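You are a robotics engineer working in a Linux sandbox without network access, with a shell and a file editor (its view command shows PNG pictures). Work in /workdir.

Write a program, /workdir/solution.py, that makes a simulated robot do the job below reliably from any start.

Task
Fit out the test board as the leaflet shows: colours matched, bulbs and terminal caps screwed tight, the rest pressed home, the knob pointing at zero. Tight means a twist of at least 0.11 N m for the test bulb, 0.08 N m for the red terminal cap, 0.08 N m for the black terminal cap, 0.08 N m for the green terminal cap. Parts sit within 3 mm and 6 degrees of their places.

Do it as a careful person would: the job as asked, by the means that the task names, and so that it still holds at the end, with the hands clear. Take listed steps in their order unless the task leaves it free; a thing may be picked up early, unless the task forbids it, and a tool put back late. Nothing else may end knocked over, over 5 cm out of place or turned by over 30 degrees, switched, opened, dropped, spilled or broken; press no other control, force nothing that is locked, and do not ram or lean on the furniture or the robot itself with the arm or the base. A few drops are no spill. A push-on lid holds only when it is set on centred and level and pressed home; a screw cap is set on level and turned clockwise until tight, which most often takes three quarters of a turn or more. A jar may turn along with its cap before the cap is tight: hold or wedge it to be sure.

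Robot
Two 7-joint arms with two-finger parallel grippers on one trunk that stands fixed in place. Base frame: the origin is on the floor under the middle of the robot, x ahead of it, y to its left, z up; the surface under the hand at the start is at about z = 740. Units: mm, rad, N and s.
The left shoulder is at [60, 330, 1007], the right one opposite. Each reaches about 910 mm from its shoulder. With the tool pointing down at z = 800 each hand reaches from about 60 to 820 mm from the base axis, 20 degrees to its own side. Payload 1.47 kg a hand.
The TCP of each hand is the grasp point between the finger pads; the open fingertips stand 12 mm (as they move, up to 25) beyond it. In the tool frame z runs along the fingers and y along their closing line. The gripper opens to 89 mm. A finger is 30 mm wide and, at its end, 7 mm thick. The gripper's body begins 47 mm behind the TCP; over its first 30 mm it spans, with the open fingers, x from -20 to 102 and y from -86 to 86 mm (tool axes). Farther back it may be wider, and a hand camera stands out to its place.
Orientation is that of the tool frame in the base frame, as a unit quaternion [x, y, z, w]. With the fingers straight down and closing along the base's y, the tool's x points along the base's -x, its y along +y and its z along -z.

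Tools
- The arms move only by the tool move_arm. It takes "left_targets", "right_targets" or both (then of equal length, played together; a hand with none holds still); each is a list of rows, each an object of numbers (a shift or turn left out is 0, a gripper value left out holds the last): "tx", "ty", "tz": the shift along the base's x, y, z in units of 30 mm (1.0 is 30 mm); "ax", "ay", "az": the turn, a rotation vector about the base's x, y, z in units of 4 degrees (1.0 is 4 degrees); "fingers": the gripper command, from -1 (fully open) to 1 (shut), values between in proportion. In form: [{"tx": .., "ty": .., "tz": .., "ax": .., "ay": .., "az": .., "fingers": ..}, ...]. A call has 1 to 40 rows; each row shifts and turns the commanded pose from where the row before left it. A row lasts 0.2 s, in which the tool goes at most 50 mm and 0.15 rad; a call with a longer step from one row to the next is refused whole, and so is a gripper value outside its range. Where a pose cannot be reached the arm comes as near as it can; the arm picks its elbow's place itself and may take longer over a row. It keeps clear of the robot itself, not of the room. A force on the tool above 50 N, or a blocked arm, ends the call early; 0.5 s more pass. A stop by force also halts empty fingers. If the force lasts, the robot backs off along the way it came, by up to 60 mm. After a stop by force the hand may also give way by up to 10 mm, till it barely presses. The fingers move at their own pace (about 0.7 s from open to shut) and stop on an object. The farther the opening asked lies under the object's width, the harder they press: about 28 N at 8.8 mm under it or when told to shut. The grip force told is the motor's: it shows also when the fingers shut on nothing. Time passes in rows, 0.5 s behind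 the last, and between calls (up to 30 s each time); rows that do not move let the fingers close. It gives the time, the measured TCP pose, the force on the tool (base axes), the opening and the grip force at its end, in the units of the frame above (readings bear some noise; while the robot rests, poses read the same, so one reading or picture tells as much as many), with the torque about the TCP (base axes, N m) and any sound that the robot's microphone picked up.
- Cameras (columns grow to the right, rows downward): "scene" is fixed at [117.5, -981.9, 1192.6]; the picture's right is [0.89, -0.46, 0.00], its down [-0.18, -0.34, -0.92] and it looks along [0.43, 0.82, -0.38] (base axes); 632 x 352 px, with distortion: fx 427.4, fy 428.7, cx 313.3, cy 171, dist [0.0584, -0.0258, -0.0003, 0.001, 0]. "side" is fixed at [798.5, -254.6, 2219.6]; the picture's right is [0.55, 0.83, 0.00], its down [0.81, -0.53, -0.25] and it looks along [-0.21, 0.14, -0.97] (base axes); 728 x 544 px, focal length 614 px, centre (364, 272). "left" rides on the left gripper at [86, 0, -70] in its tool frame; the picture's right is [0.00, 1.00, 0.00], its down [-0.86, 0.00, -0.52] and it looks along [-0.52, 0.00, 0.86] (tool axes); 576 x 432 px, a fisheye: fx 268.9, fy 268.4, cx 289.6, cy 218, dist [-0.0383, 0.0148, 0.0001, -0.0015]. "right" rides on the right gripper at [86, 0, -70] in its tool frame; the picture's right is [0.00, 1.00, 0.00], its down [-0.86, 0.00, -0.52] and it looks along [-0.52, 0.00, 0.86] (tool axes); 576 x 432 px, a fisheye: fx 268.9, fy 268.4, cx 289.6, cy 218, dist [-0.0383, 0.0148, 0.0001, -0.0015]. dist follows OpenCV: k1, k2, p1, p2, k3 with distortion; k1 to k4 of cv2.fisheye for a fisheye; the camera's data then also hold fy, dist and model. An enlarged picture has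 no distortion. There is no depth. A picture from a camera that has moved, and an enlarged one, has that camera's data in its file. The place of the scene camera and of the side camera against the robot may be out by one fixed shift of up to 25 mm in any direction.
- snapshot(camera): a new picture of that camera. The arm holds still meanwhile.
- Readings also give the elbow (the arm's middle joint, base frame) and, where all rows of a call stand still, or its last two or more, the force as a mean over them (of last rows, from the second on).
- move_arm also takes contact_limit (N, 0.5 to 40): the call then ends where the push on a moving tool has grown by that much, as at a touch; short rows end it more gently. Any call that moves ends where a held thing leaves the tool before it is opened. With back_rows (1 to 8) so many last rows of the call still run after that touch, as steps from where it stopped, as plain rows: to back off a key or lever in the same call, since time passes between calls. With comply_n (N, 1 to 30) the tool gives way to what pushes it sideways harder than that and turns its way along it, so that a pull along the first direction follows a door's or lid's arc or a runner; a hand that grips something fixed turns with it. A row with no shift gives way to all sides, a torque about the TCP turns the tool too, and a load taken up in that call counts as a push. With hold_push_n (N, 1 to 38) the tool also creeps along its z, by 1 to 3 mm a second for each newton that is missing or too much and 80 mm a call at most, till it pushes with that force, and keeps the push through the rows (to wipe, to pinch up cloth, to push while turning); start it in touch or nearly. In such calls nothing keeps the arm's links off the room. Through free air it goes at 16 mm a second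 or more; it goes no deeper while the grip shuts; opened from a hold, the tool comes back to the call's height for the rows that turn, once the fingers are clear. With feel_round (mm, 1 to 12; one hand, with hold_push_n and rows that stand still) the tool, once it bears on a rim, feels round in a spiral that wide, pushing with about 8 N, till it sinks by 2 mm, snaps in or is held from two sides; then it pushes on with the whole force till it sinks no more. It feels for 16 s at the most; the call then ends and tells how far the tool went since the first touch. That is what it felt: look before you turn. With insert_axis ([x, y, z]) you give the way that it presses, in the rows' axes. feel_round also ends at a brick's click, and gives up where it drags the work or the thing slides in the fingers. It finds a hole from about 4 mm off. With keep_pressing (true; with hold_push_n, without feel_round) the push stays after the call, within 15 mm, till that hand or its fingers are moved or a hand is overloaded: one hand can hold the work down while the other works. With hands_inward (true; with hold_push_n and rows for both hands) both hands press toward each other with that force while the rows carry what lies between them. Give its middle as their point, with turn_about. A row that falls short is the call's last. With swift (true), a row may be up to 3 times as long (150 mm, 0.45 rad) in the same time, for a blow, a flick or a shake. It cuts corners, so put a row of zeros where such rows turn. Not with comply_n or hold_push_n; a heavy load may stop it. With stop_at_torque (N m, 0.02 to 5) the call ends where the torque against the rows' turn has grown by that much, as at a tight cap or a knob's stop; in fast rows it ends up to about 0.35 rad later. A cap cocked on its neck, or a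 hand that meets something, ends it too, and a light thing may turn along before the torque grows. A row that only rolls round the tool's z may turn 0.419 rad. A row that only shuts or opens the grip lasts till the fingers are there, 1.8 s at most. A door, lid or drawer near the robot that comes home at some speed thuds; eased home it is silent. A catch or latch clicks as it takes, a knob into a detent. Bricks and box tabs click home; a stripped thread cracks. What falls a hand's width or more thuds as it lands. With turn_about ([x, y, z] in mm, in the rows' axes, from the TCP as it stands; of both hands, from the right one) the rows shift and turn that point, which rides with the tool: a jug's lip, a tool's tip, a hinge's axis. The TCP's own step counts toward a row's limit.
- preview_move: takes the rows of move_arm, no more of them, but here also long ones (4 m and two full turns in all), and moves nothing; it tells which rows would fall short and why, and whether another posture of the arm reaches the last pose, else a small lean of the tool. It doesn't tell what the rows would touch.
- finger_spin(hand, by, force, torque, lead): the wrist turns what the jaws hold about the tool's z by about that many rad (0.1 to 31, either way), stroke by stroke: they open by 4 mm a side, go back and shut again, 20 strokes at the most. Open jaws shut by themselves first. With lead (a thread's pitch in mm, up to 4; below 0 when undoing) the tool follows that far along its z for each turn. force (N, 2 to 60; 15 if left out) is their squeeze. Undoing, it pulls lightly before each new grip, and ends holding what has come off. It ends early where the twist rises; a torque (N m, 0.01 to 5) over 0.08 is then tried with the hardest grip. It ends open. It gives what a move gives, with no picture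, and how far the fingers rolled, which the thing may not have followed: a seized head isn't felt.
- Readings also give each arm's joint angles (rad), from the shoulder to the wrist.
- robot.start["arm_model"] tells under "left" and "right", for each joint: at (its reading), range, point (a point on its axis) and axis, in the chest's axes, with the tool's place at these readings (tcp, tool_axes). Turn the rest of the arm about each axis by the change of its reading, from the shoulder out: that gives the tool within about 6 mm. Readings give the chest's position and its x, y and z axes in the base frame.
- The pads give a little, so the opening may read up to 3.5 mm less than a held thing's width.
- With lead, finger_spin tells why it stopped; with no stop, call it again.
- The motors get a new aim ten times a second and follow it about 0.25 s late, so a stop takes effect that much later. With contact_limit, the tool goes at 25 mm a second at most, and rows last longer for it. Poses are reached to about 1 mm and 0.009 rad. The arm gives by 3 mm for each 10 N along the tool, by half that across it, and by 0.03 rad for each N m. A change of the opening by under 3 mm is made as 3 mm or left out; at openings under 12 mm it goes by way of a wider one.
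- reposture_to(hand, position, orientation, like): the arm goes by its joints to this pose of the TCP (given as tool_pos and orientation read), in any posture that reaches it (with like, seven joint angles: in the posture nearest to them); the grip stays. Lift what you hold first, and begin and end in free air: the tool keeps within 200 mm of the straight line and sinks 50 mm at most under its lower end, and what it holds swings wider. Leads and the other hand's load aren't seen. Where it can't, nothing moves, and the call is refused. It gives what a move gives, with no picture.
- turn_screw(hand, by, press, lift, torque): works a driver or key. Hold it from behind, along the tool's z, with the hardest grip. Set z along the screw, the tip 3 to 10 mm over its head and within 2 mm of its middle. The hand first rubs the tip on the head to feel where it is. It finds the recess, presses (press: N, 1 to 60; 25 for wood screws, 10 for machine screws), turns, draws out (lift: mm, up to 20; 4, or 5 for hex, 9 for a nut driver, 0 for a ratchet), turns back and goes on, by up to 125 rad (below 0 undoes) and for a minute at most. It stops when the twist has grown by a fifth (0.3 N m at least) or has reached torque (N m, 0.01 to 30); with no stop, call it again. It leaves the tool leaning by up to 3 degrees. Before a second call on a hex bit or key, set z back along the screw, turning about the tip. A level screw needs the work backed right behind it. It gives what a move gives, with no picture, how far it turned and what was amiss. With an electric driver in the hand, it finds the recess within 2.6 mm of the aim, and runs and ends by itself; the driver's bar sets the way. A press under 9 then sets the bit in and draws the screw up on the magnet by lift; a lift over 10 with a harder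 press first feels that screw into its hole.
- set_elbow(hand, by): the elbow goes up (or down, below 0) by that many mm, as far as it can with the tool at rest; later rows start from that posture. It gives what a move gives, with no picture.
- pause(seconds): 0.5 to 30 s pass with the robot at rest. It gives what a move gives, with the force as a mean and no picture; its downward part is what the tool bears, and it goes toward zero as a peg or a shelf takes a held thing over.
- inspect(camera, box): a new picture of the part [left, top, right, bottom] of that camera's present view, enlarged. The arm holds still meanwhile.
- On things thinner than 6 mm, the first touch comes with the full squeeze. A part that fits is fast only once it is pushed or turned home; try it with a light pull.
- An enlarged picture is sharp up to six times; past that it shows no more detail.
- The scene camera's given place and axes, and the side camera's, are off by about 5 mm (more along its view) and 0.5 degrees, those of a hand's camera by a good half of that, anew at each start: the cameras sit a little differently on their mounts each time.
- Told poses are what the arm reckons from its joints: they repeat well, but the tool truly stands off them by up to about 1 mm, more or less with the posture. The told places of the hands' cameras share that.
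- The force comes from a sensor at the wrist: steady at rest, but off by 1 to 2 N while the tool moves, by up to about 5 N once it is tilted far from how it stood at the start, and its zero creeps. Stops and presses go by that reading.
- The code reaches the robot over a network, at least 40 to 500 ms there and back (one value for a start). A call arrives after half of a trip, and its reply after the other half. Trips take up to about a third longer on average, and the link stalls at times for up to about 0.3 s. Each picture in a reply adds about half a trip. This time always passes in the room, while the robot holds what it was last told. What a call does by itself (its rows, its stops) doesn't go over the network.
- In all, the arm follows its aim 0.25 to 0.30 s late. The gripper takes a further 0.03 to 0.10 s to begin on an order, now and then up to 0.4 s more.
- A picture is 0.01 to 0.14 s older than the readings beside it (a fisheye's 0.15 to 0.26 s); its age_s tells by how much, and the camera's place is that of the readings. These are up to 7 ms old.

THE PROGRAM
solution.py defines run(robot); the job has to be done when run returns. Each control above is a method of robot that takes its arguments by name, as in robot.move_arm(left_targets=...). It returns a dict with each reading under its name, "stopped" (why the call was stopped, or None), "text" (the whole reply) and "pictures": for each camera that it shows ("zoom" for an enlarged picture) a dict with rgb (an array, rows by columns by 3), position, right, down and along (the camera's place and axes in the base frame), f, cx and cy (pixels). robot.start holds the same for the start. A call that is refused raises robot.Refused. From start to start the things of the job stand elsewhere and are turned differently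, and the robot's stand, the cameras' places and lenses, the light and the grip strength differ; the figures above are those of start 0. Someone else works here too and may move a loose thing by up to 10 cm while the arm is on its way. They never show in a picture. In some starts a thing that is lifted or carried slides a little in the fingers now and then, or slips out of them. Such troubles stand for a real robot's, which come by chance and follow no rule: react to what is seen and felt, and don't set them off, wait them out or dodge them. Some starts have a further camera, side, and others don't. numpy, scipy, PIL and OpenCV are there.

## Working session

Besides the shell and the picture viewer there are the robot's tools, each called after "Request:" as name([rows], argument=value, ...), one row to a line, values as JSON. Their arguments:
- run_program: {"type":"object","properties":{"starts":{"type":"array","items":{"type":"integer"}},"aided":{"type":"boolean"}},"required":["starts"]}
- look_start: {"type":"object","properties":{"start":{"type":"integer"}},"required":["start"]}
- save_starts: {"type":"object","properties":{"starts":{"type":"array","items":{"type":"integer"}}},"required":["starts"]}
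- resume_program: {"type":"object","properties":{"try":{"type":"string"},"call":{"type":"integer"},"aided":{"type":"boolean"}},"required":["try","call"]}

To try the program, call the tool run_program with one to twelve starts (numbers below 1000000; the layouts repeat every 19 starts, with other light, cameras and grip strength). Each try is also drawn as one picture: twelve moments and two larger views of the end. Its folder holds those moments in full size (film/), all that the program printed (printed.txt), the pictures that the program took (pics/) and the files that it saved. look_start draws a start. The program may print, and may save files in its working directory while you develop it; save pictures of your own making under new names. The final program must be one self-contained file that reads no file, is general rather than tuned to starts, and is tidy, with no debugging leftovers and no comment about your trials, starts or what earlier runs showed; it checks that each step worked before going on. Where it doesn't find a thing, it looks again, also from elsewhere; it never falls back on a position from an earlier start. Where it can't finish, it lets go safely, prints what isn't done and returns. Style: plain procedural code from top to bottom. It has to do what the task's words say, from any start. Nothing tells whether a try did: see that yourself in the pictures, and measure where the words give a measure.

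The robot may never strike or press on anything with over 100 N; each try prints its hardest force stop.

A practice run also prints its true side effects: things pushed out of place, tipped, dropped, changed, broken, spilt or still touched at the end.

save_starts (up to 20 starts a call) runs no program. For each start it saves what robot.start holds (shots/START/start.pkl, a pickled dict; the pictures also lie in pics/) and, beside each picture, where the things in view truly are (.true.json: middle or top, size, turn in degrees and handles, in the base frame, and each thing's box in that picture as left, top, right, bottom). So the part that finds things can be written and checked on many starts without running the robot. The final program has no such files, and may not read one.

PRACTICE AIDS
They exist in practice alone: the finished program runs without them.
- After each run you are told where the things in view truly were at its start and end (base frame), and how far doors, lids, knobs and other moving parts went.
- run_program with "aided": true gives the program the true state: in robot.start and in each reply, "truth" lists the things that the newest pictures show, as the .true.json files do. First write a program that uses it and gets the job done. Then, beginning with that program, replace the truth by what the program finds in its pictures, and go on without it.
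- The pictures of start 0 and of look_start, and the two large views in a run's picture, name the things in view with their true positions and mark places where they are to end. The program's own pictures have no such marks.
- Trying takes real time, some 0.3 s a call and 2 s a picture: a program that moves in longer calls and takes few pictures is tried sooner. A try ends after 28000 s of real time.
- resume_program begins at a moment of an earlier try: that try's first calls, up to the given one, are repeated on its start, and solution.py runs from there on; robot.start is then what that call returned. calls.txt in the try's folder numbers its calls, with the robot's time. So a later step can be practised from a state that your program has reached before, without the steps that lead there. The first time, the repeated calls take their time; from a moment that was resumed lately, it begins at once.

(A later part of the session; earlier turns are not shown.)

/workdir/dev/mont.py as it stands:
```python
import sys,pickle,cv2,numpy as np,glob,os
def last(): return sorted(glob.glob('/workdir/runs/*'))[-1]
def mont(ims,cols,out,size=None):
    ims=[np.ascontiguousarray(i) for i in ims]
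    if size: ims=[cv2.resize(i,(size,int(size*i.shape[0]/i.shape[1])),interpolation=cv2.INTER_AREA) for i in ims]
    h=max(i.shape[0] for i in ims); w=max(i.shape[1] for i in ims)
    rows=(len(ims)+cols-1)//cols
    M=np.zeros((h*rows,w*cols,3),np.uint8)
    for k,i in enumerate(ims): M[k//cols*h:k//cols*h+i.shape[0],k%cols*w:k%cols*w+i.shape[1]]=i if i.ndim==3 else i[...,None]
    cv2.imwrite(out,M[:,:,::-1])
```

Request:
run_program(starts=[304,305,306,307,308,309,310,311,312,313])

```text
start 304: the program ran to its end; ended at 1845 s after 724 calls; force stops 0; side effects: none; picture: runs/041_start304/film.png
truly, at the start (base frame, mm): test bulb middle [682.0, 314.0, 759.0], turned 134.0 degrees; test bulb middle [727.0, 92.0, 759.0], turned 22.0 degrees; fuse carrier middle [353.0, -230.0, 752.0], turned 28.0 degrees; fuse carrier middle [809.0, -402.0, 752.0], turned -63.0 degrees; black capacitor middle [352.0, 219.0, 752.0], turned 66.0 degrees; shorting link middle [377.0, -90.0, 746.0], turned 131.0 degrees; yellow capacitor middle [750.0, 236.0, 753.0], turned -98.0 degrees; shorting link middle [383.0, 406.0, 746.0], turned 158.0 degrees; blue capacitor middle [312.0, 41.0, 755.0], turned 123.0 degrees; shorting link middle [584.0, 431.0, 746.0], turned 65.0 degrees; red capacitor middle [533.0, 172.0, 756.0], turned 55.0 degrees; shorting link middle [512.0, 399.0, 746.0], turned 169.0 degrees; regulator knob middle [403.0, -356.0, 749.0], turned -16.0 degrees; orange lens middle [678.0, -295.0, 748.0], turned -98.0 degrees; green lens middle [505.0, -600.0, 748.0], turned -159.0 degrees; red terminal cap middle [533.0, -312.0, 749.0], turned 167.0 degrees
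truly, at the end (base frame, mm): test bulb middle [599.0, 85.0, 816.0], turned 59.0 degrees; test bulb middle [599.0, 5.0, 816.0], turned 7.0 degrees; fuse carrier middle [597.0, -145.0, 796.0], turned 90.0 degrees; fuse carrier middle [597.0, -200.0, 797.0], turned 90.0 degrees; black capacitor middle [531.0, 93.0, 805.0], turned -90.0 degrees; shorting link middle [466.0, 37.0, 793.0], turned -90.0 degrees; yellow capacitor middle [531.0, 37.0, 807.0], turned 90.0 degrees; shorting link middle [448.0, -75.0, 793.0], turned 90.0 degrees; blue capacitor middle [531.0, -19.0, 808.0], turned -90.0 degrees; shorting link middle [447.0, 93.0, 793.0], turned 88.0 degrees; red capacitor middle [531.0, -75.0, 810.0], turned -90.0 degrees; shorting link middle [467.0, -19.0, 793.0], turned 90.0 degrees; regulator knob middle [517.0, -149.0, 786.0], turned -88.0 degrees; orange lens middle [537.0, -211.0, 783.0], turned -160.0 degrees; green lens middle [499.0, -211.0, 783.0], turned 20.0 degrees; red terminal cap middle [451.0, -127.0, 791.0], turned -162.0 degrees
The board is fitted out.

start 305: the program ran to its end; ended at 1882 s after 884 calls; force stops 0; side effects: none; picture: runs/041_start305/film.png
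truly, at the start (base frame, mm): test bulb middle [853.0, 258.0, 759.0], turned 64.0 degrees; test bulb middle [779.0, 150.0, 759.0], turned -40.0 degrees; fuse carrier middle [553.0, -390.0, 752.0], turned 111.0 degrees; fuse carrier middle [467.0, -291.0, 752.0], turned -52.0 degrees; black capacitor middle [699.0, 126.0, 752.0], turned -105.0 degrees; shorting link middle [447.0, 69.0, 746.0], turned -75.0 degrees; yellow capacitor middle [601.0, 135.0, 753.0], turned 96.0 degrees; shorting link middle [778.0, 391.0, 746.0], turned 28.0 degrees; blue capacitor middle [813.0, 38.0, 755.0], turned 149.0 degrees; shorting link middle [564.0, 402.0, 746.0], turned -123.0 degrees; red capacitor middle [441.0, 185.0, 756.0], turned -59.0 degrees; shorting link middle [543.0, 107.0, 746.0], turned -98.0 degrees; regulator knob middle [512.0, -465.0, 749.0], turned -40.0 degrees; orange lens middle [597.0, -490.0, 748.0], turned -23.0 degrees; green lens middle [622.0, -579.0, 748.0], turned 117.0 degrees; red terminal cap middle [586.0, -308.0, 749.0], turned -104.0 degrees
truly, at the end (base frame, mm): test bulb middle [699.0, 35.0, 816.0], turned -30.0 degrees; test bulb middle [699.0, -45.0, 816.0], turned 98.0 degrees; fuse carrier middle [697.0, -195.0, 796.0], turned 90.0 degrees; fuse carrier middle [697.0, -250.0, 796.0], turned 90.0 degrees; black capacitor middle [631.0, 43.0, 805.0], turned 90.0 degrees; shorting link middle [547.0, 43.0, 793.0], turned 90.0 degrees; yellow capacitor middle [631.0, -13.0, 807.0], turned 90.0 degrees; shorting link middle [548.0, -125.0, 793.0], turned 90.0 degrees; blue capacitor middle [631.0, -68.0, 808.0], turned 90.0 degrees; shorting link middle [567.0, -13.0, 793.0], turned 90.0 degrees; red capacitor middle [631.0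, -125.0, 810.0], turned 90.0 degrees; shorting link middle [567.0, -69.0, 793.0], turned 90.0 degrees; regulator knob middle [617.0, -199.0, 786.0], turned -90.0 degrees; orange lens middle [637.0, -261.0, 783.0], turned 4.0 degrees; green lens middle [599.0, -261.0, 783.0], turned 175.0 degrees; red terminal cap middle [551.0, -177.0, 791.0], turned -159.0 degrees
Setback: the bulb is not where it was
Setback: the right hand was stopped on its way
Setback: the yellow capacitor slipped out of the fingers
The board is fitted out.

start 306: the program ran to its end; ended at 1701 s after 787 calls; force stops 0; side effects: none; picture: runs/041_start306/film.png
truly, at the start (base frame, mm): test bulb middle [674.0, 182.0, 759.0], turned 100.0 degrees; test bulb middle [634.0, 134.0, 759.0], turned 165.0 degrees; fuse carrier middle [639.0, -200.0, 752.0], turned -176.0 degrees; fuse carrier middle [678.0, -336.0, 752.0], turned 30.0 degrees; black capacitor middle [338.0, 50.0, 752.0], turned -125.0 degrees; shorting link middle [295.0, 349.0, 746.0], turned 68.0 degrees; yellow capacitor middle [532.0, 101.0, 753.0], turned 68.0 degrees; shorting link middle [670.0, 354.0, 746.0], turned -30.0 degrees; blue capacitor middle [323.0, -29.0, 755.0], turned -160.0 degrees; shorting link middle [293.0, -239.0, 746.0], turned -26.0 degrees; red capacitor middle [664.0, 40.0, 756.0], turned 143.0 degrees; shorting link middle [646.0, -42.0, 746.0], turned -165.0 degrees; regulator knob middle [380.0, -356.0, 749.0], turned -111.0 degrees; orange lens middle [737.0, -464.0, 748.0], turned 165.0 degrees; green lens middle [400.0, -501.0, 748.0], turned 86.0 degrees; red terminal cap middle [431.0, -308.0, 749.0], turned 144.0 degrees
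truly, at the end (base frame, mm): test bulb middle [549.0, -45.0, 816.0], turned -22.0 degrees; test bulb middle [549.0, 35.0, 816.0], turned 16.0 degrees; fuse carrier middle [546.0, -195.0, 797.0], turned 90.0 degrees; fuse carrier middle [546.0, -250.0, 797.0], turned 90.0 degrees; black capacitor middle [481.0, 43.0, 805.0], turned -90.0 degrees; shorting link middle [417.0, -69.0, 793.0], turned -90.0 degrees; yellow capacitor middle [481.0, -12.0, 807.0], turned -90.0 degrees; shorting link middle [397.0, 43.0, 793.0], turned 90.0 degrees; blue capacitor middle [481.0, -68.0, 808.0], turned 90.0 degrees; shorting link middle [417.0, -13.0, 793.0], turned 90.0 degrees; red capacitor middle [481.0, -125.0, 810.0], turned 90.0 degrees; shorting link middle [398.0, -125.0, 793.0], turned 90.0 degrees; regulator knob middle [467.0, -199.0, 786.0], turned -90.0 degrees; orange lens middle [487.0, -261.0, 783.0], turned 168.0 degrees; green lens middle [449.0, -261.0, 783.0], turned 114.0 degrees; red terminal cap middle [401.0, -177.0, 791.0], turned 99.0 degrees
Setback: the right hand was stopped on its way
Setback: the blue capacitor slipped out of the fingers
The board is fitted out.

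start 307: the program ran to its end; ended at 1735 s after 746 calls; force stops 0; side effects: none; picture: runs/041_start307/film.png
truly, at the start (base frame, mm): test bulb middle [729.0, 316.0, 759.0], turned -168.0 degrees; test bulb middle [610.0, 185.0, 782.0], turned -90.0 degrees; fuse carrier middle [427.0, -464.0, 752.0], turned 122.0 degrees; fuse carrier middle [593.0, -575.0, 752.0], turned -87.0 degrees; black capacitor middle [461.0, 410.0, 752.0], turned 97.0 degrees; shorting link middle [746.0, 179.0, 746.0], turned 119.0 degrees; yellow capacitor middle [327.0, 50.0, 753.0], turned 143.0 degrees; shorting link middle [579.0, 339.0, 746.0], turned 112.0 degrees; blue capacitor middle [463.0, 107.0, 755.0], turned -89.0 degrees; shorting link middle [371.0, 385.0, 746.0], turned -159.0 degrees; red capacitor middle [321.0, 257.0, 756.0], turned 27.0 degrees; shorting link middle [334.0, 146.0, 746.0], turned -152.0 degrees; regulator knob middle [504.0, -447.0, 749.0], turned -100.0 degrees; orange lens middle [380.0, -372.0, 748.0], turned -155.0 degrees; green lens middle [376.0, -334.0, 748.0], turned 146.0 degrees; red terminal cap middle [347.0, -285.0, 749.0], turned 33.0 degrees
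truly, at the end (base frame, mm): test bulb middle [599.0, -45.0, 816.0], turned 38.0 degrees; test bulb middle [599.0, 35.0, 816.0], turned -113.0 degrees; fuse carrier middle [597.0, -195.0, 796.0], turned 90.0 degrees; fuse carrier middle [596.0, -250.0, 797.0], turned 90.0 degrees; black capacitor middle [531.0, 43.0, 805.0], turned 90.0 degrees; shorting link middle [467.0, -69.0, 793.0], turned 90.0 degrees; yellow capacitor middle [531.0, -13.0, 807.0], turned 90.0 degrees; shorting link middle [447.0, 43.0, 793.0], turned 89.0 degrees; blue capacitor middle [531.0, -68.0, 808.0], turned 90.0 degrees; shorting link middle [448.0, -125.0, 793.0], turned -90.0 degrees; red capacitor middle [531.0, -124.0, 810.0], turned -90.0 degrees; shorting link middle [467.0, -13.0, 793.0], turned -89.0 degrees; regulator knob middle [517.0, -199.0, 786.0], turned -89.0 degrees; orange lens middle [537.0, -261.0, 783.0], turned -65.0 degrees; green lens middle [499.0, -261.0, 783.0], turned 146.0 degrees; red terminal cap middle [451.0, -177.0, 791.0], turned 39.0 degrees
Setback: the yellow capacitor is not where it was
The board is fitted out.

start 308: the program ran to its end; ended at 1894 s after 939 calls; force stops 0; side effects: none; picture: runs/041_start308/film.png
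truly, at the start (base frame, mm): test bulb middle [739.0, 418.0, 764.0], turned -38.0 degrees; test bulb middle [852.0, 343.0, 759.0], turned -13.0 degrees; fuse carrier middle [683.0, -298.0, 754.0], turned -8.0 degrees; fuse carrier middle [404.0, -207.0, 752.0], turned -79.0 degrees; black capacitor middle [527.0, 312.0, 752.0], turned -75.0 degrees; shorting link middle [431.0, 601.0, 746.0], turned -40.0 degrees; yellow capacitor middle [667.0, 313.0, 753.0], turned 68.0 degrees; shorting link middle [513.0, 562.0, 746.0], turned -14.0 degrees; blue capacitor middle [715.0, 289.0, 755.0], turned 84.0 degrees; shorting link middle [652.0, 588.0, 746.0], turned 155.0 degrees; red capacitor middle [755.0, 544.0, 756.0], turned -58.0 degrees; shorting link middle [404.0, 267.0, 746.0], turned -24.0 degrees; regulator knob middle [476.0, -164.0, 749.0], turned -113.0 degrees; orange lens middle [394.0, -23.0, 748.0], turned -81.0 degrees; green lens middle [664.0, -378.0, 748.0], turned 96.0 degrees; red terminal cap middle [411.0, -102.0, 749.0], turned 99.0 degrees
truly, at the end (base frame, mm): test bulb middle [649.0, 235.0, 816.0], turned 17.0 degrees; test bulb middle [649.0, 155.0, 816.0], turned -31.0 degrees; fuse carrier middle [646.0, -50.0, 796.0], turned 90.0 degrees; fuse carrier middle [646.0, 5.0, 796.0], turned -90.0 degrees; black capacitor middle [581.0, 243.0, 805.0], turned -90.0 degrees; shorting link middle [516.0, 131.0, 793.0], turned 90.0 degrees; yellow capacitor middle [581.0, 187.0, 807.0], turned -90.0 degrees; shorting link middle [517.0, 187.0, 793.0], turned 90.0 degrees; blue capacitor middle [581.0, 131.0, 808.0], turned 90.0 degrees; shorting link middle [498.0, 75.0, 793.0], turned 90.0 degrees; red capacitor middle [581.0,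 74.0, 810.0], turned 90.0 degrees; shorting link middle [498.0, 243.0, 793.0], turned -90.0 degrees; regulator knob middle [567.0, 1.0, 786.0], turned -90.0 degrees; orange lens middle [587.0, -61.0, 783.0], turned -48.0 degrees; green lens middle [549.0, -61.0, 783.0], turned 96.0 degrees; red terminal cap middle [501.0, 23.0, 791.0], turned 104.0 degrees
Setback: the left hand was stopped on its way
Setback: the link slipped out of the fingers
Setback: the link had to be dragged free
Setback: the link is not where it was
The board is fitted out.

start 309: the program ran to its end; ended at 1889 s after 798 calls; force stops 0; side effects: none; picture: runs/041_start309/film.png
truly, at the start (base frame, mm): test bulb middle [701.0, 327.0, 759.0], turned 106.0 degrees; test bulb middle [612.0, 217.0, 759.0], turned 49.0 degrees; fuse carrier middle [585.0, -514.0, 752.0], turned 58.0 degrees; fuse carrier middle [344.0, -332.0, 752.0], turned 151.0 degrees; black capacitor middle [740.0, 197.0, 752.0], turned -163.0 degrees; shorting link middle [360.0, 101.0, 746.0], turned 61.0 degrees; yellow capacitor middle [683.0, 418.0, 753.0], turned -89.0 degrees; shorting link middle [416.0, 216.0, 746.0], turned -34.0 degrees; blue capacitor middle [363.0, 13.0, 755.0], turned 95.0 degrees; shorting link middle [392.0, 478.0, 746.0], turned -146.0 degrees; red capacitor middle [526.0, 497.0, 756.0], turned 111.0 degrees; shorting link middle [342.0, 388.0, 746.0], turned 121.0 degrees; regulator knob middle [484.0, -317.0, 749.0], turned 73.0 degrees; orange lens middle [360.0, -89.0, 748.0], turned -173.0 degrees; green lens middle [573.0, -239.0, 748.0], turned -157.0 degrees; red terminal cap middle [347.0, -252.0, 749.0], turned 175.0 degrees
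truly, at the end (base frame, mm): test bulb middle [599.0, 135.0, 816.0], turned -70.0 degrees; test bulb middle [599.0, 55.0, 816.0], turned 64.0 degrees; fuse carrier middle [596.0, -150.0, 796.0], turned 90.0 degrees; fuse carrier middle [596.0, -95.0, 796.0], turned 90.0 degrees; black capacitor middle [531.0, 143.0, 805.0], turned 90.0 degrees; shorting link middle [447.0, 143.0, 793.0], turned -90.0 degrees; yellow capacitor middle [531.0, 87.0, 807.0], turned 90.0 degrees; shorting link middle [466.0, 31.0, 793.0], turned -91.0 degrees; blue capacitor middle [531.0, 30.0, 808.0], turned 90.0 degrees; shorting link middle [466.0, 87.0, 793.0], turned 90.0 degrees; red capacitor middle [531.0, -25.0, 810.0], turned 90.0 degrees; shorting link middle [448.0, -25.0, 793.0], turned -90.0 degrees; regulator knob middle [517.0, -99.0, 786.0], turned -90.0 degrees; orange lens middle [537.0, -161.0, 783.0], turned 156.0 degrees; green lens middle [499.0, -161.0, 783.0], turned -129.0 degrees; red terminal cap middle [451.0, -77.0, 791.0], turned 179.0 degrees
The board is fitted out.

start 310: the program ran to its end; ended at 2653 s after 1119 calls; force stops 0; side effects: none; picture: runs/041_start310/film.png
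truly, at the start (base frame, mm): test bulb middle [560.0, 325.0, 782.0], turned -90.0 degrees; test bulb middle [701.0, 272.0, 759.0], turned 29.0 degrees; fuse carrier middle [311.0, -230.0, 752.0], turned 30.0 degrees; fuse carrier middle [536.0, -513.0, 752.0], turned 99.0 degrees; black capacitor middle [521.0, 432.0, 752.0], turned 160.0 degrees; shorting link middle [413.0, 159.0, 746.0], turned -106.0 degrees; yellow capacitor middle [305.0, 408.0, 753.0], turned 61.0 degrees; shorting link middle [288.0, 307.0, 746.0], turned 1.0 degrees; blue capacitor middle [440.0, 423.0, 755.0], turned 139.0 degrees; shorting link middle [699.0, 142.0, 746.0], turned 92.0 degrees; red capacitor middle [311.0, 151.0, 756.0], turned -118.0 degrees; shorting link middle [243.0, -94.0, 746.0], turned -173.0 degrees; regulator knob middle [356.0, -385.0, 749.0], turned -116.0 degrees; orange lens middle [542.0, -286.0, 748.0], turned 175.0 degrees; green lens middle [295.0, -379.0, 748.0], turned 96.0 degrees; red terminal cap middle [381.0, -297.0, 749.0], turned 61.0 degrees
truly, at the end (base frame, mm): test bulb middle [549.0, 85.0, 816.0], turned -111.0 degrees; test bulb middle [549.0, 5.0, 816.0], turned -47.0 degrees; fuse carrier middle [546.0, -145.0, 797.0], turned 90.0 degrees; fuse carrier middle [547.0, -200.0, 796.0], turned 90.0 degrees; black capacitor middle [481.0, 93.0, 806.0], turned 90.0 degrees; shorting link middle [398.0, -75.0, 793.0], turned -90.0 degrees; yellow capacitor middle [481.0, 37.0, 807.0], turned 90.0 degrees; shorting link middle [417.0, -19.0, 793.0], turned -90.0 degrees; blue capacitor middle [481.0, -19.0, 808.0], turned 90.0 degrees; shorting link middle [416.0, 37.0, 793.0], turned 90.0 degrees; red capacitor middle [481.0,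 -74.0, 810.0], turned -90.0 degrees; shorting link middle [397.0, 93.0, 793.0], turned 90.0 degrees; regulator knob middle [467.0, -149.0, 786.0], turned -90.0 degrees; orange lens middle [487.0, -211.0, 783.0], turned -155.0 degrees; green lens middle [449.0, -211.0, 783.0], turned 123.0 degrees; red terminal cap middle [401.0, -127.0, 791.0], turned 64.0 degrees
Setback: the bulb did not go in
Setback: the bulb is not held as it should be
Setback: the bulb is not where it was
Setback: the bulb is not fast in its seat
Setback: the black capacitor could not be picked up
Setback: something is in the way of the yellow capacitor
Setback: the right hand was stopped on its way
Setback: the green terminal cap slipped out of the fingers
Setback: the green terminal cap has to be taken otherwise
Not done: bulb

start 311: the program ran to its end; ended at 1782 s after 812 calls; force stops 0; side effects: none; picture: runs/041_start311/film.png
truly, at the start (base frame, mm): test bulb middle [739.0, 583.0, 759.0], turned -154.0 degrees; test bulb middle [660.0, 385.0, 782.0], turned -90.0 degrees; fuse carrier middle [745.0, -139.0, 752.0], turned -22.0 degrees; fuse carrier middle [628.0, -386.0, 752.0], turned -176.0 degrees; black capacitor middle [396.0, 461.0, 752.0], turned -71.0 degrees; shorting link middle [414.0, 299.0, 746.0], turned -102.0 degrees; yellow capacitor middle [419.0, 52.0, 753.0], turned -97.0 degrees; shorting link middle [378.0, 384.0, 746.0], turned 44.0 degrees; blue capacitor middle [425.0, 225.0, 755.0], turned -111.0 degrees; shorting link middle [731.0, 328.0, 746.0], turned 74.0 degrees; red capacitor middle [468.0, 553.0, 756.0], turned 127.0 degrees; shorting link middle [727.0, 175.0, 746.0], turned 143.0 degrees; regulator knob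 middle [542.0, -297.0, 749.0], turned 94.0 degrees; orange lens middle [496.0, -252.0, 748.0], turned 27.0 degrees; green lens middle [447.0, -162.0, 748.0], turned 74.0 degrees; red terminal cap middle [415.0, -209.0, 749.0], turned -72.0 degrees
truly, at the end (base frame, mm): test bulb middle [649.0, 155.0, 816.0], turned -129.0 degrees; test bulb middle [649.0, 235.0, 816.0], turned -80.0 degrees; fuse carrier middle [646.0, -50.0, 796.0], turned 90.0 degrees; fuse carrier middle [646.0, 5.0, 796.0], turned -90.0 degrees; black capacitor middle [581.0, 243.0, 805.0], turned 90.0 degrees; shorting link middle [516.0, 187.0, 793.0], turned 90.0 degrees; yellow capacitor middle [581.0, 186.0, 807.0], turned -90.0 degrees; shorting link middle [516.0, 131.0, 793.0], turned 90.0 degrees; blue capacitor middle [581.0, 131.0, 808.0], turned -90.0 degrees; shorting link middle [497.0, 75.0, 793.0], turned -90.0 degrees; red capacitor middle [581.0, 75.0, 810.0], turned 90.0 degrees; shorting link middle [497.0, 243.0, 793.0], turned -90.0 degrees; regulator knob middle [567.0, 1.0, 786.0], turned -90.0 degrees; orange lens middle [587.0, -61.0, 783.0], turned 53.0 degrees; green lens middle [549.0, -61.0, 783.0], turned 72.0 degrees; red terminal cap middle [501.0, 23.0, 791.0], turned -37.0 degrees
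Setback: the yellow capacitor did not go in
Setback: the yellow capacitor did not go in
Setback: the knob could not be picked up
The board is fitted out.

start 312: the program ran to its end; ended at 2270 s after 996 calls; force stops 0; side effects: none; picture: runs/041_start312/film.png
truly, at the start (base frame, mm): test bulb middle [841.0, 262.0, 759.0], turned -34.0 degrees; test bulb middle [734.0, 290.0, 758.0], turned 61.0 degrees; fuse carrier middle [386.0, -307.0, 752.0], turned -2.0 degrees; fuse carrier middle [442.0, -244.0, 752.0], turned -168.0 degrees; black capacitor middle [795.0, 411.0, 752.0], turned 11.0 degrees; shorting link middle [390.0, 282.0, 746.0], turned 10.0 degrees; yellow capacitor middle [473.0, 530.0, 753.0], turned 178.0 degrees; shorting link middle [433.0, 39.0, 746.0], turned -15.0 degrees; blue capacitor middle [578.0, 536.0, 755.0], turned -82.0 degrees; shorting link middle [422.0, 124.0, 746.0], turned 123.0 degrees; red capacitor middle [676.0, 527.0, 756.0], turned 21.0 degrees; shorting link middle [412.0, 205.0, 746.0], turned 176.0 degrees; regulator knob middle [517.0, -247.0, 749.0], turned -103.0 degrees; orange lens middle [374.0, -106.0, 748.0], turned -131.0 degrees; green lens middle [440.0, -330.0, 748.0], turned -178.0 degrees; red terminal cap middle [420.0, -68.0, 749.0], turned 101.0 degrees
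truly, at the end (base frame, mm): test bulb middle [649.0, 105.0, 816.0], turned 37.0 degrees; test bulb middle [649.0, 185.0, 816.0], turned 18.0 degrees; fuse carrier middle [646.0, -100.0, 796.0], turned 90.0 degrees; fuse carrier middle [646.0, -45.0, 796.0], turned 90.0 degrees; black capacitor middle [581.0, 193.0, 805.0], turned -90.0 degrees; shorting link middle [516.0, 137.0, 793.0], turned -90.0 degrees; yellow capacitor middle [581.0, 136.0, 807.0], turned 90.0 degrees; shorting link middle [517.0, 81.0, 793.0], turned 90.0 degrees; blue capacitor middle [581.0, 80.0, 808.0], turned 90.0 degrees; shorting link middle [498.0, 193.0, 793.0], turned -90.0 degrees; red capacitor middle [581.0, 25.0, 810.0], turned 90.0 degrees; shorting link middle [356.0, 111.0, 754.0], turned -2.0 degrees; regulator knob middle [567.0, -49.0, 786.0], turned -90.0 degrees; orange lens middle [587.0, -111.0, 783.0], turned -102.0 degrees; green lens middle [549.0, -111.0, 783.0], turned -178.0 degrees; red terminal cap middle [501.0, -27.0, 791.0], turned 108.0 degrees
Setback: the right hand was stopped on its way
Setback: the link slipped out of the fingers
Setback: the link cannot be reached
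Setback: the link cannot be reached
Setback: the link cannot be reached
Setback: the link cannot be reached
Setback: the link cannot be reached
Setback: the link cannot be reached
Setback: the link cannot be reached
Setback: the link cannot be reached
Setback: the link cannot be reached
Setback: the link cannot be reached
Setback: the link cannot be reached
Setback: the link cannot be reached
Setback: the link cannot be reached
Setback: the link cannot be reached
Setback: the link cannot be reached
Not done: link

start 313: the program ran to its end; ended at 1783 s after 833 calls; force stops 0; side effects: none; picture: runs/041_start313/film.png
truly, at the start (base frame, mm): test bulb middle [586.0, 373.0, 759.0], turned 166.0 degrees; test bulb middle [710.0, 185.0, 782.0], turned -90.0 degrees; fuse carrier middle [662.0, -323.0, 752.0], turned -21.0 degrees; fuse carrier middle [459.0, -184.0, 752.0], turned -6.0 degrees; black capacitor middle [570.0, 131.0, 752.0], turned 87.0 degrees; shorting link middle [820.0, 228.0, 746.0], turned -123.0 degrees; yellow capacitor middle [627.0, 129.0, 753.0], turned 116.0 degrees; shorting link middle [846.0, 157.0, 746.0], turned 150.0 degrees; blue capacitor middle [450.0, 113.0, 755.0], turned -2.0 degrees; shorting link middle [766.0, 117.0, 746.0], turned -109.0 degrees; red capacitor middle [412.0, 39.0, 756.0], turned 105.0 degrees; shorting link middle [836.0, 70.0, 746.0], turned 149.0 degrees; regulator knob middle [598.0, -436.0, 749.0], turned -74.0 degrees; orange lens middle [469.0, -288.0, 748.0], turned -107.0 degrees; green lens middle [442.0, -328.0, 748.0], turned -145.0 degrees; red terminal cap middle [516.0, -332.0, 749.0], turned -114.0 degrees
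truly, at the end (base frame, mm): test bulb middle [699.0, -45.0, 816.0], turned 8.0 degrees; test bulb middle [699.0, 35.0, 816.0], turned -86.0 degrees; fuse carrier middle [697.0, -250.0, 796.0], turned 90.0 degrees; fuse carrier middle [696.0, -195.0, 796.0], turned 90.0 degrees; black capacitor middle [631.0, 44.0, 805.0], turned -90.0 degrees; shorting link middle [567.0, -13.0, 793.0], turned -90.0 degrees; yellow capacitor middle [631.0, -12.0, 807.0], turned 90.0 degrees; shorting link middle [547.0, 43.0, 793.0], turned -90.0 degrees; blue capacitor middle [631.0, -69.0, 808.0], turned -90.0 degrees; shorting link middle [548.0, -125.0, 793.0], turned -90.0 degrees; red capacitor middle [631.0, -124.0, 810.0], turned 90.0 degrees; shorting link middle [567.0, -69.0, 793.0], turned -90.0 degrees; regulator knob middle [617.0, -199.0, 786.0], turned -89.0 degrees; orange lens middle [637.0, -261.0, 783.0], turned -107.0 degrees; green lens middle [599.0, -261.0, 783.0], turned -143.0 degrees; red terminal cap middle [551.0, -177.0, 791.0], turned -138.0 degrees
Setback: the link had to be dragged free
The board is fitted out.
```

```bash
cd /workdir; head -c 600 runs/041_start310/calls.txt; echo; grep -n "finger_spin" runs/041_start310/calls.txt | cut -c1-300; ls runs/041_start312/pics | grep png | wc -l; ls runs/041_start310/pics | grep png | wc -l
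```

```text
1 3.8 s reposture_to
2 8.0 s reposture_to
3 8.4 s inspect
4 11.6 s move_arm
5 12.0 s inspect
6 14.6 s move_arm
7 15.1 s inspect
8 17.6 s move_arm
9 18.1 s inspect
10 20.8 s move_arm
11 21.2 s inspect
12 24.4 s move_arm
13 24.8 s inspect
14 27.0 s reposture_to
15 27.4 s inspect
16 30.6 s move_arm
17 31.0 s inspect
18 33.7 s move_arm
19 34.2 s inspect
20 36.8 s move_arm
21 37.3 s inspect
22 39.8 s move_arm
23 40.2 s inspect
24 43.4 s move_arm
25 43.9 s inspect
26 46.3 s move_arm
27 49.1 s reposture_to
28 49.5 s inspect
29 52.6 s move_arm
30 53.1 s inspect
31 55.8 s move_arm
32 56.2 s inspect
33 
187:187 471.1 s finger_spin
281:281 751.4 s finger_spin
1018:1018 2299.3 s finger_spin
1044:1044 2410.4 s finger_spin
1045:1045 2429.6 s finger_spin
1107:1107 2619.8 s finger_spin
1108:1108 2638.7 s finger_spin
265
280
```

View /workdir/runs/041_start312/film.png

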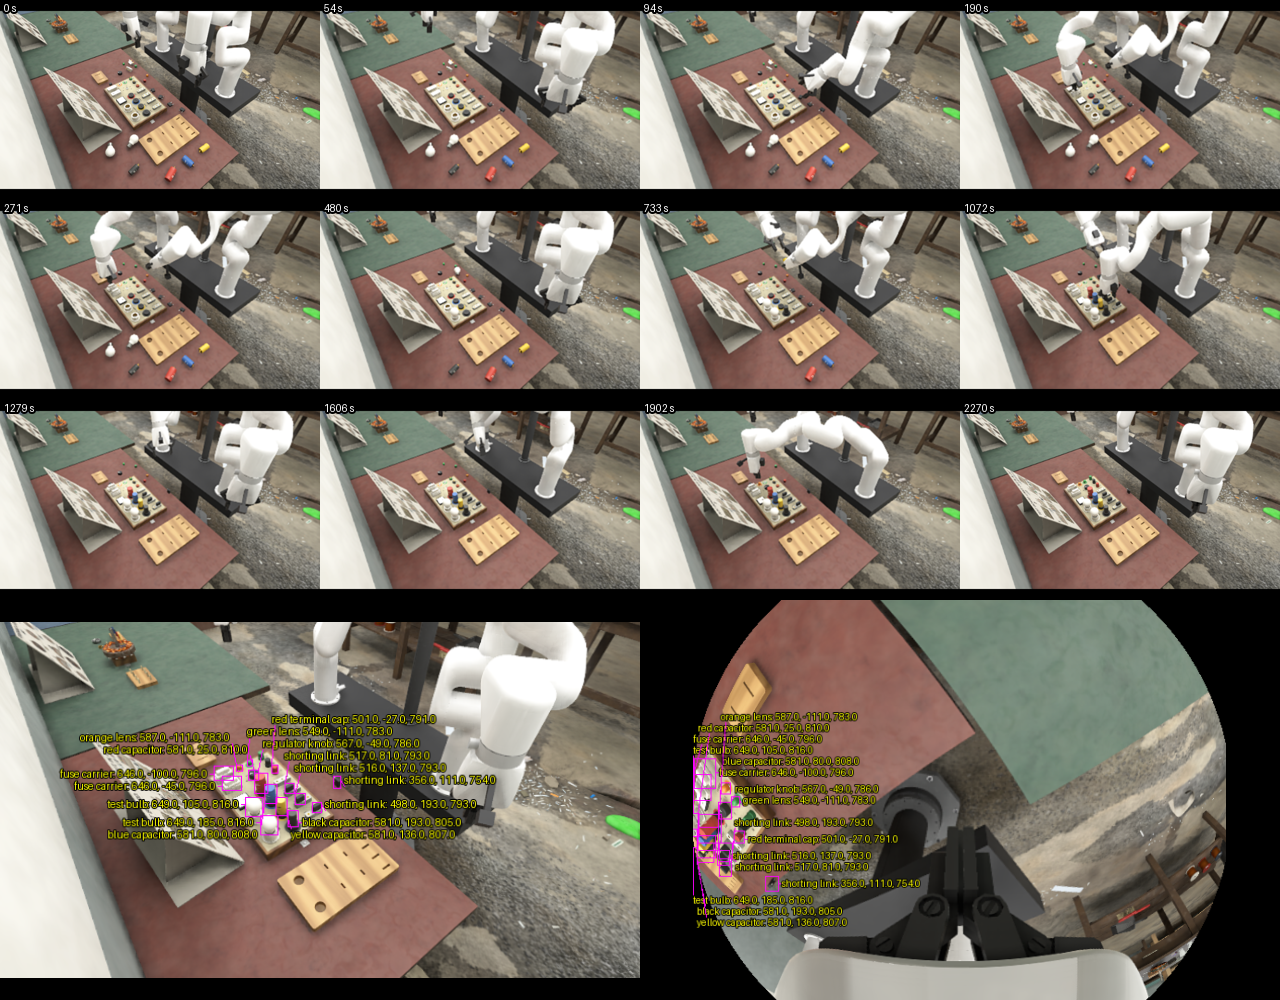

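```bash
cd /workdir && cat dev/pm.py; cat dev/topview.py | head -90; cat runs/041_start312/pics/700_zoom.json 2>/dev/null; ls runs/041_start312/pics | grep zoom.png | tr -d '_zoom.png' | tr '\n' ' '; ls dev
```

```text
import cv2,numpy as np,sys,glob,os
sys.path.insert(0,'/workdir/dev')
from mont import mont
run,size,cols=sys.argv[1],int(sys.argv[2]),int(sys.argv[3])
files=[f for f in sorted(glob.glob(f'/workdir/runs/{run}*/pics/*.png'),key=lambda f:int(os.path.basename(f).split('_')[0])) if len(sys.argv)==4 or str(int(os.path.basename(f).split('_')[0])) in sys.argv[4:]]
ims=[]
for f in files:
    im=cv2.imread(f)[:,:,::-1].copy()
    cv2.putText(im,os.path.basename(f)[:-4],(10,30),0,0.9,(255,255,0),2)
    ims.append(im)
mont(ims,cols,'/workdir/pics/a.png',size)
print(len(ims))
import sys; sys.path.insert(0,'/workdir/dev')
from data import *
RUN={n:(f'runs/013_start{n}' if n in(4,8) or n>9 else f'runs/012_start{n}') for n in range(19)}
def load_scene(n):
    d=pickle.load(open(f'/workdir/dev/scene{n}.pkl','rb'))
    for k,v in d['world'].items(): setattr(W,k,v)
    K={k.name:k for k in S.KINDS}
    W.parts=[S.SimpleNamespace(kind=K[a],pose=p,grip={},done=False,setbacks=0) for a,p in d['parts']]; W.held=dict.fromkeys(S.HANDS); W.steps=list(S.STEPS); W.failed_grasps=[]; W.to_look_at=[]; S.redraw()
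def top(n,step=1.3):
    V=views(RUN[n])[:24]; load_scene(n); corner=np.array([190.,-680]); shape=(int(760/step),int(1360/step))
    best=np.full(shape,1e9); im=np.zeros(shape+(3,),np.uint8); g=np.moveaxis(np.indices(shape),0,-1)*step+corner
    for v in V:
        a=S.overhead(v,v.rgb,corner,shape,step,748); d=np.linalg.norm(g-S.eye(v)[:2,3],axis=-1); d[~np.isfinite(a[...,0])]=1e9
        m=d<best; im[m]=a[m]; best[m]=d[m]
    for p in W.parts:
        c=(S.middle(p)[:2]-corner)/step; cv2.circle(im,(int(c[1]),int(c[0])),int(p.kind.radius/step+3),(0,255,255),1)
    return im[::-1,::-1]
if __name__=='__main__':
    mont([top(int(n)) for n in sys.argv[1:]],2,'/workdir/pics/a.png')
{"position": [747.4, -48.4, 1109.6], "right": [0.3793, -0.9252, -0.0043], "down": [-0.8851, -0.3642, 0.2898], "along": [-0.2698, -0.1061, -0.9571], "f": 445.1, "cx": 288.2, "cy": 492.8, "age_s": 0.211}004 006 008 011 013 015 018 020 022 025 027 030 033 036 038 040 043 045 047 050 052 054 057 059 063 065 069 072 077 079 082 084 091 100 1010 1015 101 1022 1035 1040 1049 107 108 110 135 140 142 148 156 157 163 164 166 189 194 198 207 215 216 222 223 225 236 249 254 258 266 273 274 280 281 283 294 309 313 317 325 331 332 337 338 340 362 370 371 376 377 380 403 412 413 419 420 423 443 453 454 459 460 463 487 494 495 500 501 504 515 529 539 541 543 546 553 554 559 560 562 572 588 592 594 600 607 608 613 614 617 629 643 645 647 649 651 653 656 658 660 662 664 666 670 672 674 676 678 680 682 684 687 689 691 693 696 698 700 702 704 706 708 710 712 714 716 718 721 723 725 727 729 731 733 735 737 740 742 744 747 749 751 753 755 757 759 761 763 765 767 769 772 774 776 778 780 782 784 786 788 790 792 794 796 798 800 803 805 807 809 811 813 815 817 819 821 823 825 828 830 832 834 836 838 840 842 844 847 849 851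 854 856 858 860 862 864 866 868 870 872 874 876 878 880 882 884 886 888 891 893 895 898 903 913 924 928 933 942 957 964 972 984 989 998 at.py
ba.py
boretest.py
build.py
cal0.pkl
cam0.py
capfit.py
data.py
dbg.py
dbg_leg.py
drops.py
dry.py
dryall.sh
e1.py
e2.py
e3.py
e4.py
e5.py
e6.py
e7.py
e8.py
ends.py
ev.py
evalall.sh
evaldet.py
evaldrop.py
evalplan.py
fake.py
final_041.py
kin.py
lenstest.py
lg.sh
lint.py
mont.py
pinset.py
pintest.py
pm.py
scene0.pkl
scene1.pkl
scene10.pkl
scene11.pkl
scene12.pkl
scene13.pkl
scene14.pkl
scene15.pkl
scene16.pkl
scene17.pkl
scene18.pkl
scene2.pkl
scene3.pkl
scene4.pkl
scene5.pkl
scene6.pkl
scene7.pkl
scene8.pkl
scene9.pkl
shapefit.py
show.py
side.py
sk.py
smallset.py
smalltest.py
src
src_016
src_022
src_025
src_031
src_034
src_039
src_040
src_041
st.py
stack.py
t1.py
t2.py
t3.py
topview.py
x0.py
x1.py
```

```bash
cd /workdir && python3 dev/pm.py 041_start312 400 4 529 539 541 543 643 645 647 649; cat dev/data.py
```

```text
8
import sys,pickle,glob,json,cv2,numpy as np
sys.path.insert(0,'/workdir'); sys.path.insert(0,'/workdir/dev')
import solution as S
from mont import mont
W=S.world
def load(run):
    d=pickle.load(open(run+'/views.pkl','rb')); W.mount=d['mount']; W.mount_error={h:m.copy() for h,m in d['mount_error'].items()}; W.table=740.
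    for k,v in enumerate(d['views']): v.number=k
    return d['views']
def pix(run,v):
    v.rgb=cv2.imread(sorted(glob.glob(run+'/pics/*_zoom.png'),key=lambda f:int(f.split('/')[-1].split('_')[0]))[v.number])[:,:,::-1].copy(); return v
def views(run): return [pix(run,v) for v in load(run)]
def truth(n):
    best=[]
    for f in glob.glob(f'/workdir/shots/{n%19}/pics/*.true.json'):
        for o in json.load(open(f))['things']:
            if not any(o['name']==b['name'] and o['centre']==b['centre'] for b in best): best.append(o)
    return best
def draw(v,kind,place,size=200,pad=1.25):
    c=S.apply(place,kind.middle); u=S.project(v,c); r=kind.radius*pad*v.f/S.apply(S.inverse(S.eye(v)),c)[2]; k=size/(2*r)
    im=cv2.warpAffine(v.rgb,np.array([[k,0,size/2-k*u[0]],[0,k,size/2-k*u[1]]]),(size,size),flags=cv2.INTER_CUBIC)
    ch,rim=S.visible_edges(kind,place,v)
    for p,b in zip((S.project(v,S.apply(place,kind.edges.points[ch]))-u)*k+size/2,rim): cv2.circle(im,(int(p[0]*8),int(p[1]*8)),5,(0,255,255) if b else (255,0,255),-1,cv2.LINE_AA,3)
    return im
def scene(run):
    V=views(run); W.cast={}; W.parts=[]; W.held=dict.fromkeys(S.HANDS); W.mount_error={h:np.eye(4) for h in S.HANDS}
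    S.balance_colours(V[:24]); S.find_board(V[:24]); ok=S.true_up(V[:32]); S.map_fixtures(V[:24]); return V
def compare(parts,n):
    out=[]
    for o in truth(n):
        name={'test bulb':'bulb','fuse carrier':'fuse','shorting link':'link','regulator knob':'knob'}.get(o['name'],o['name'])
        d=[S.middle(p)-o['centre'] for p in parts if p.kind.name==name]
        d=min(d,key=np.linalg.norm) if d else np.ones(3)*99
        out.append((name,d))
    return out
```

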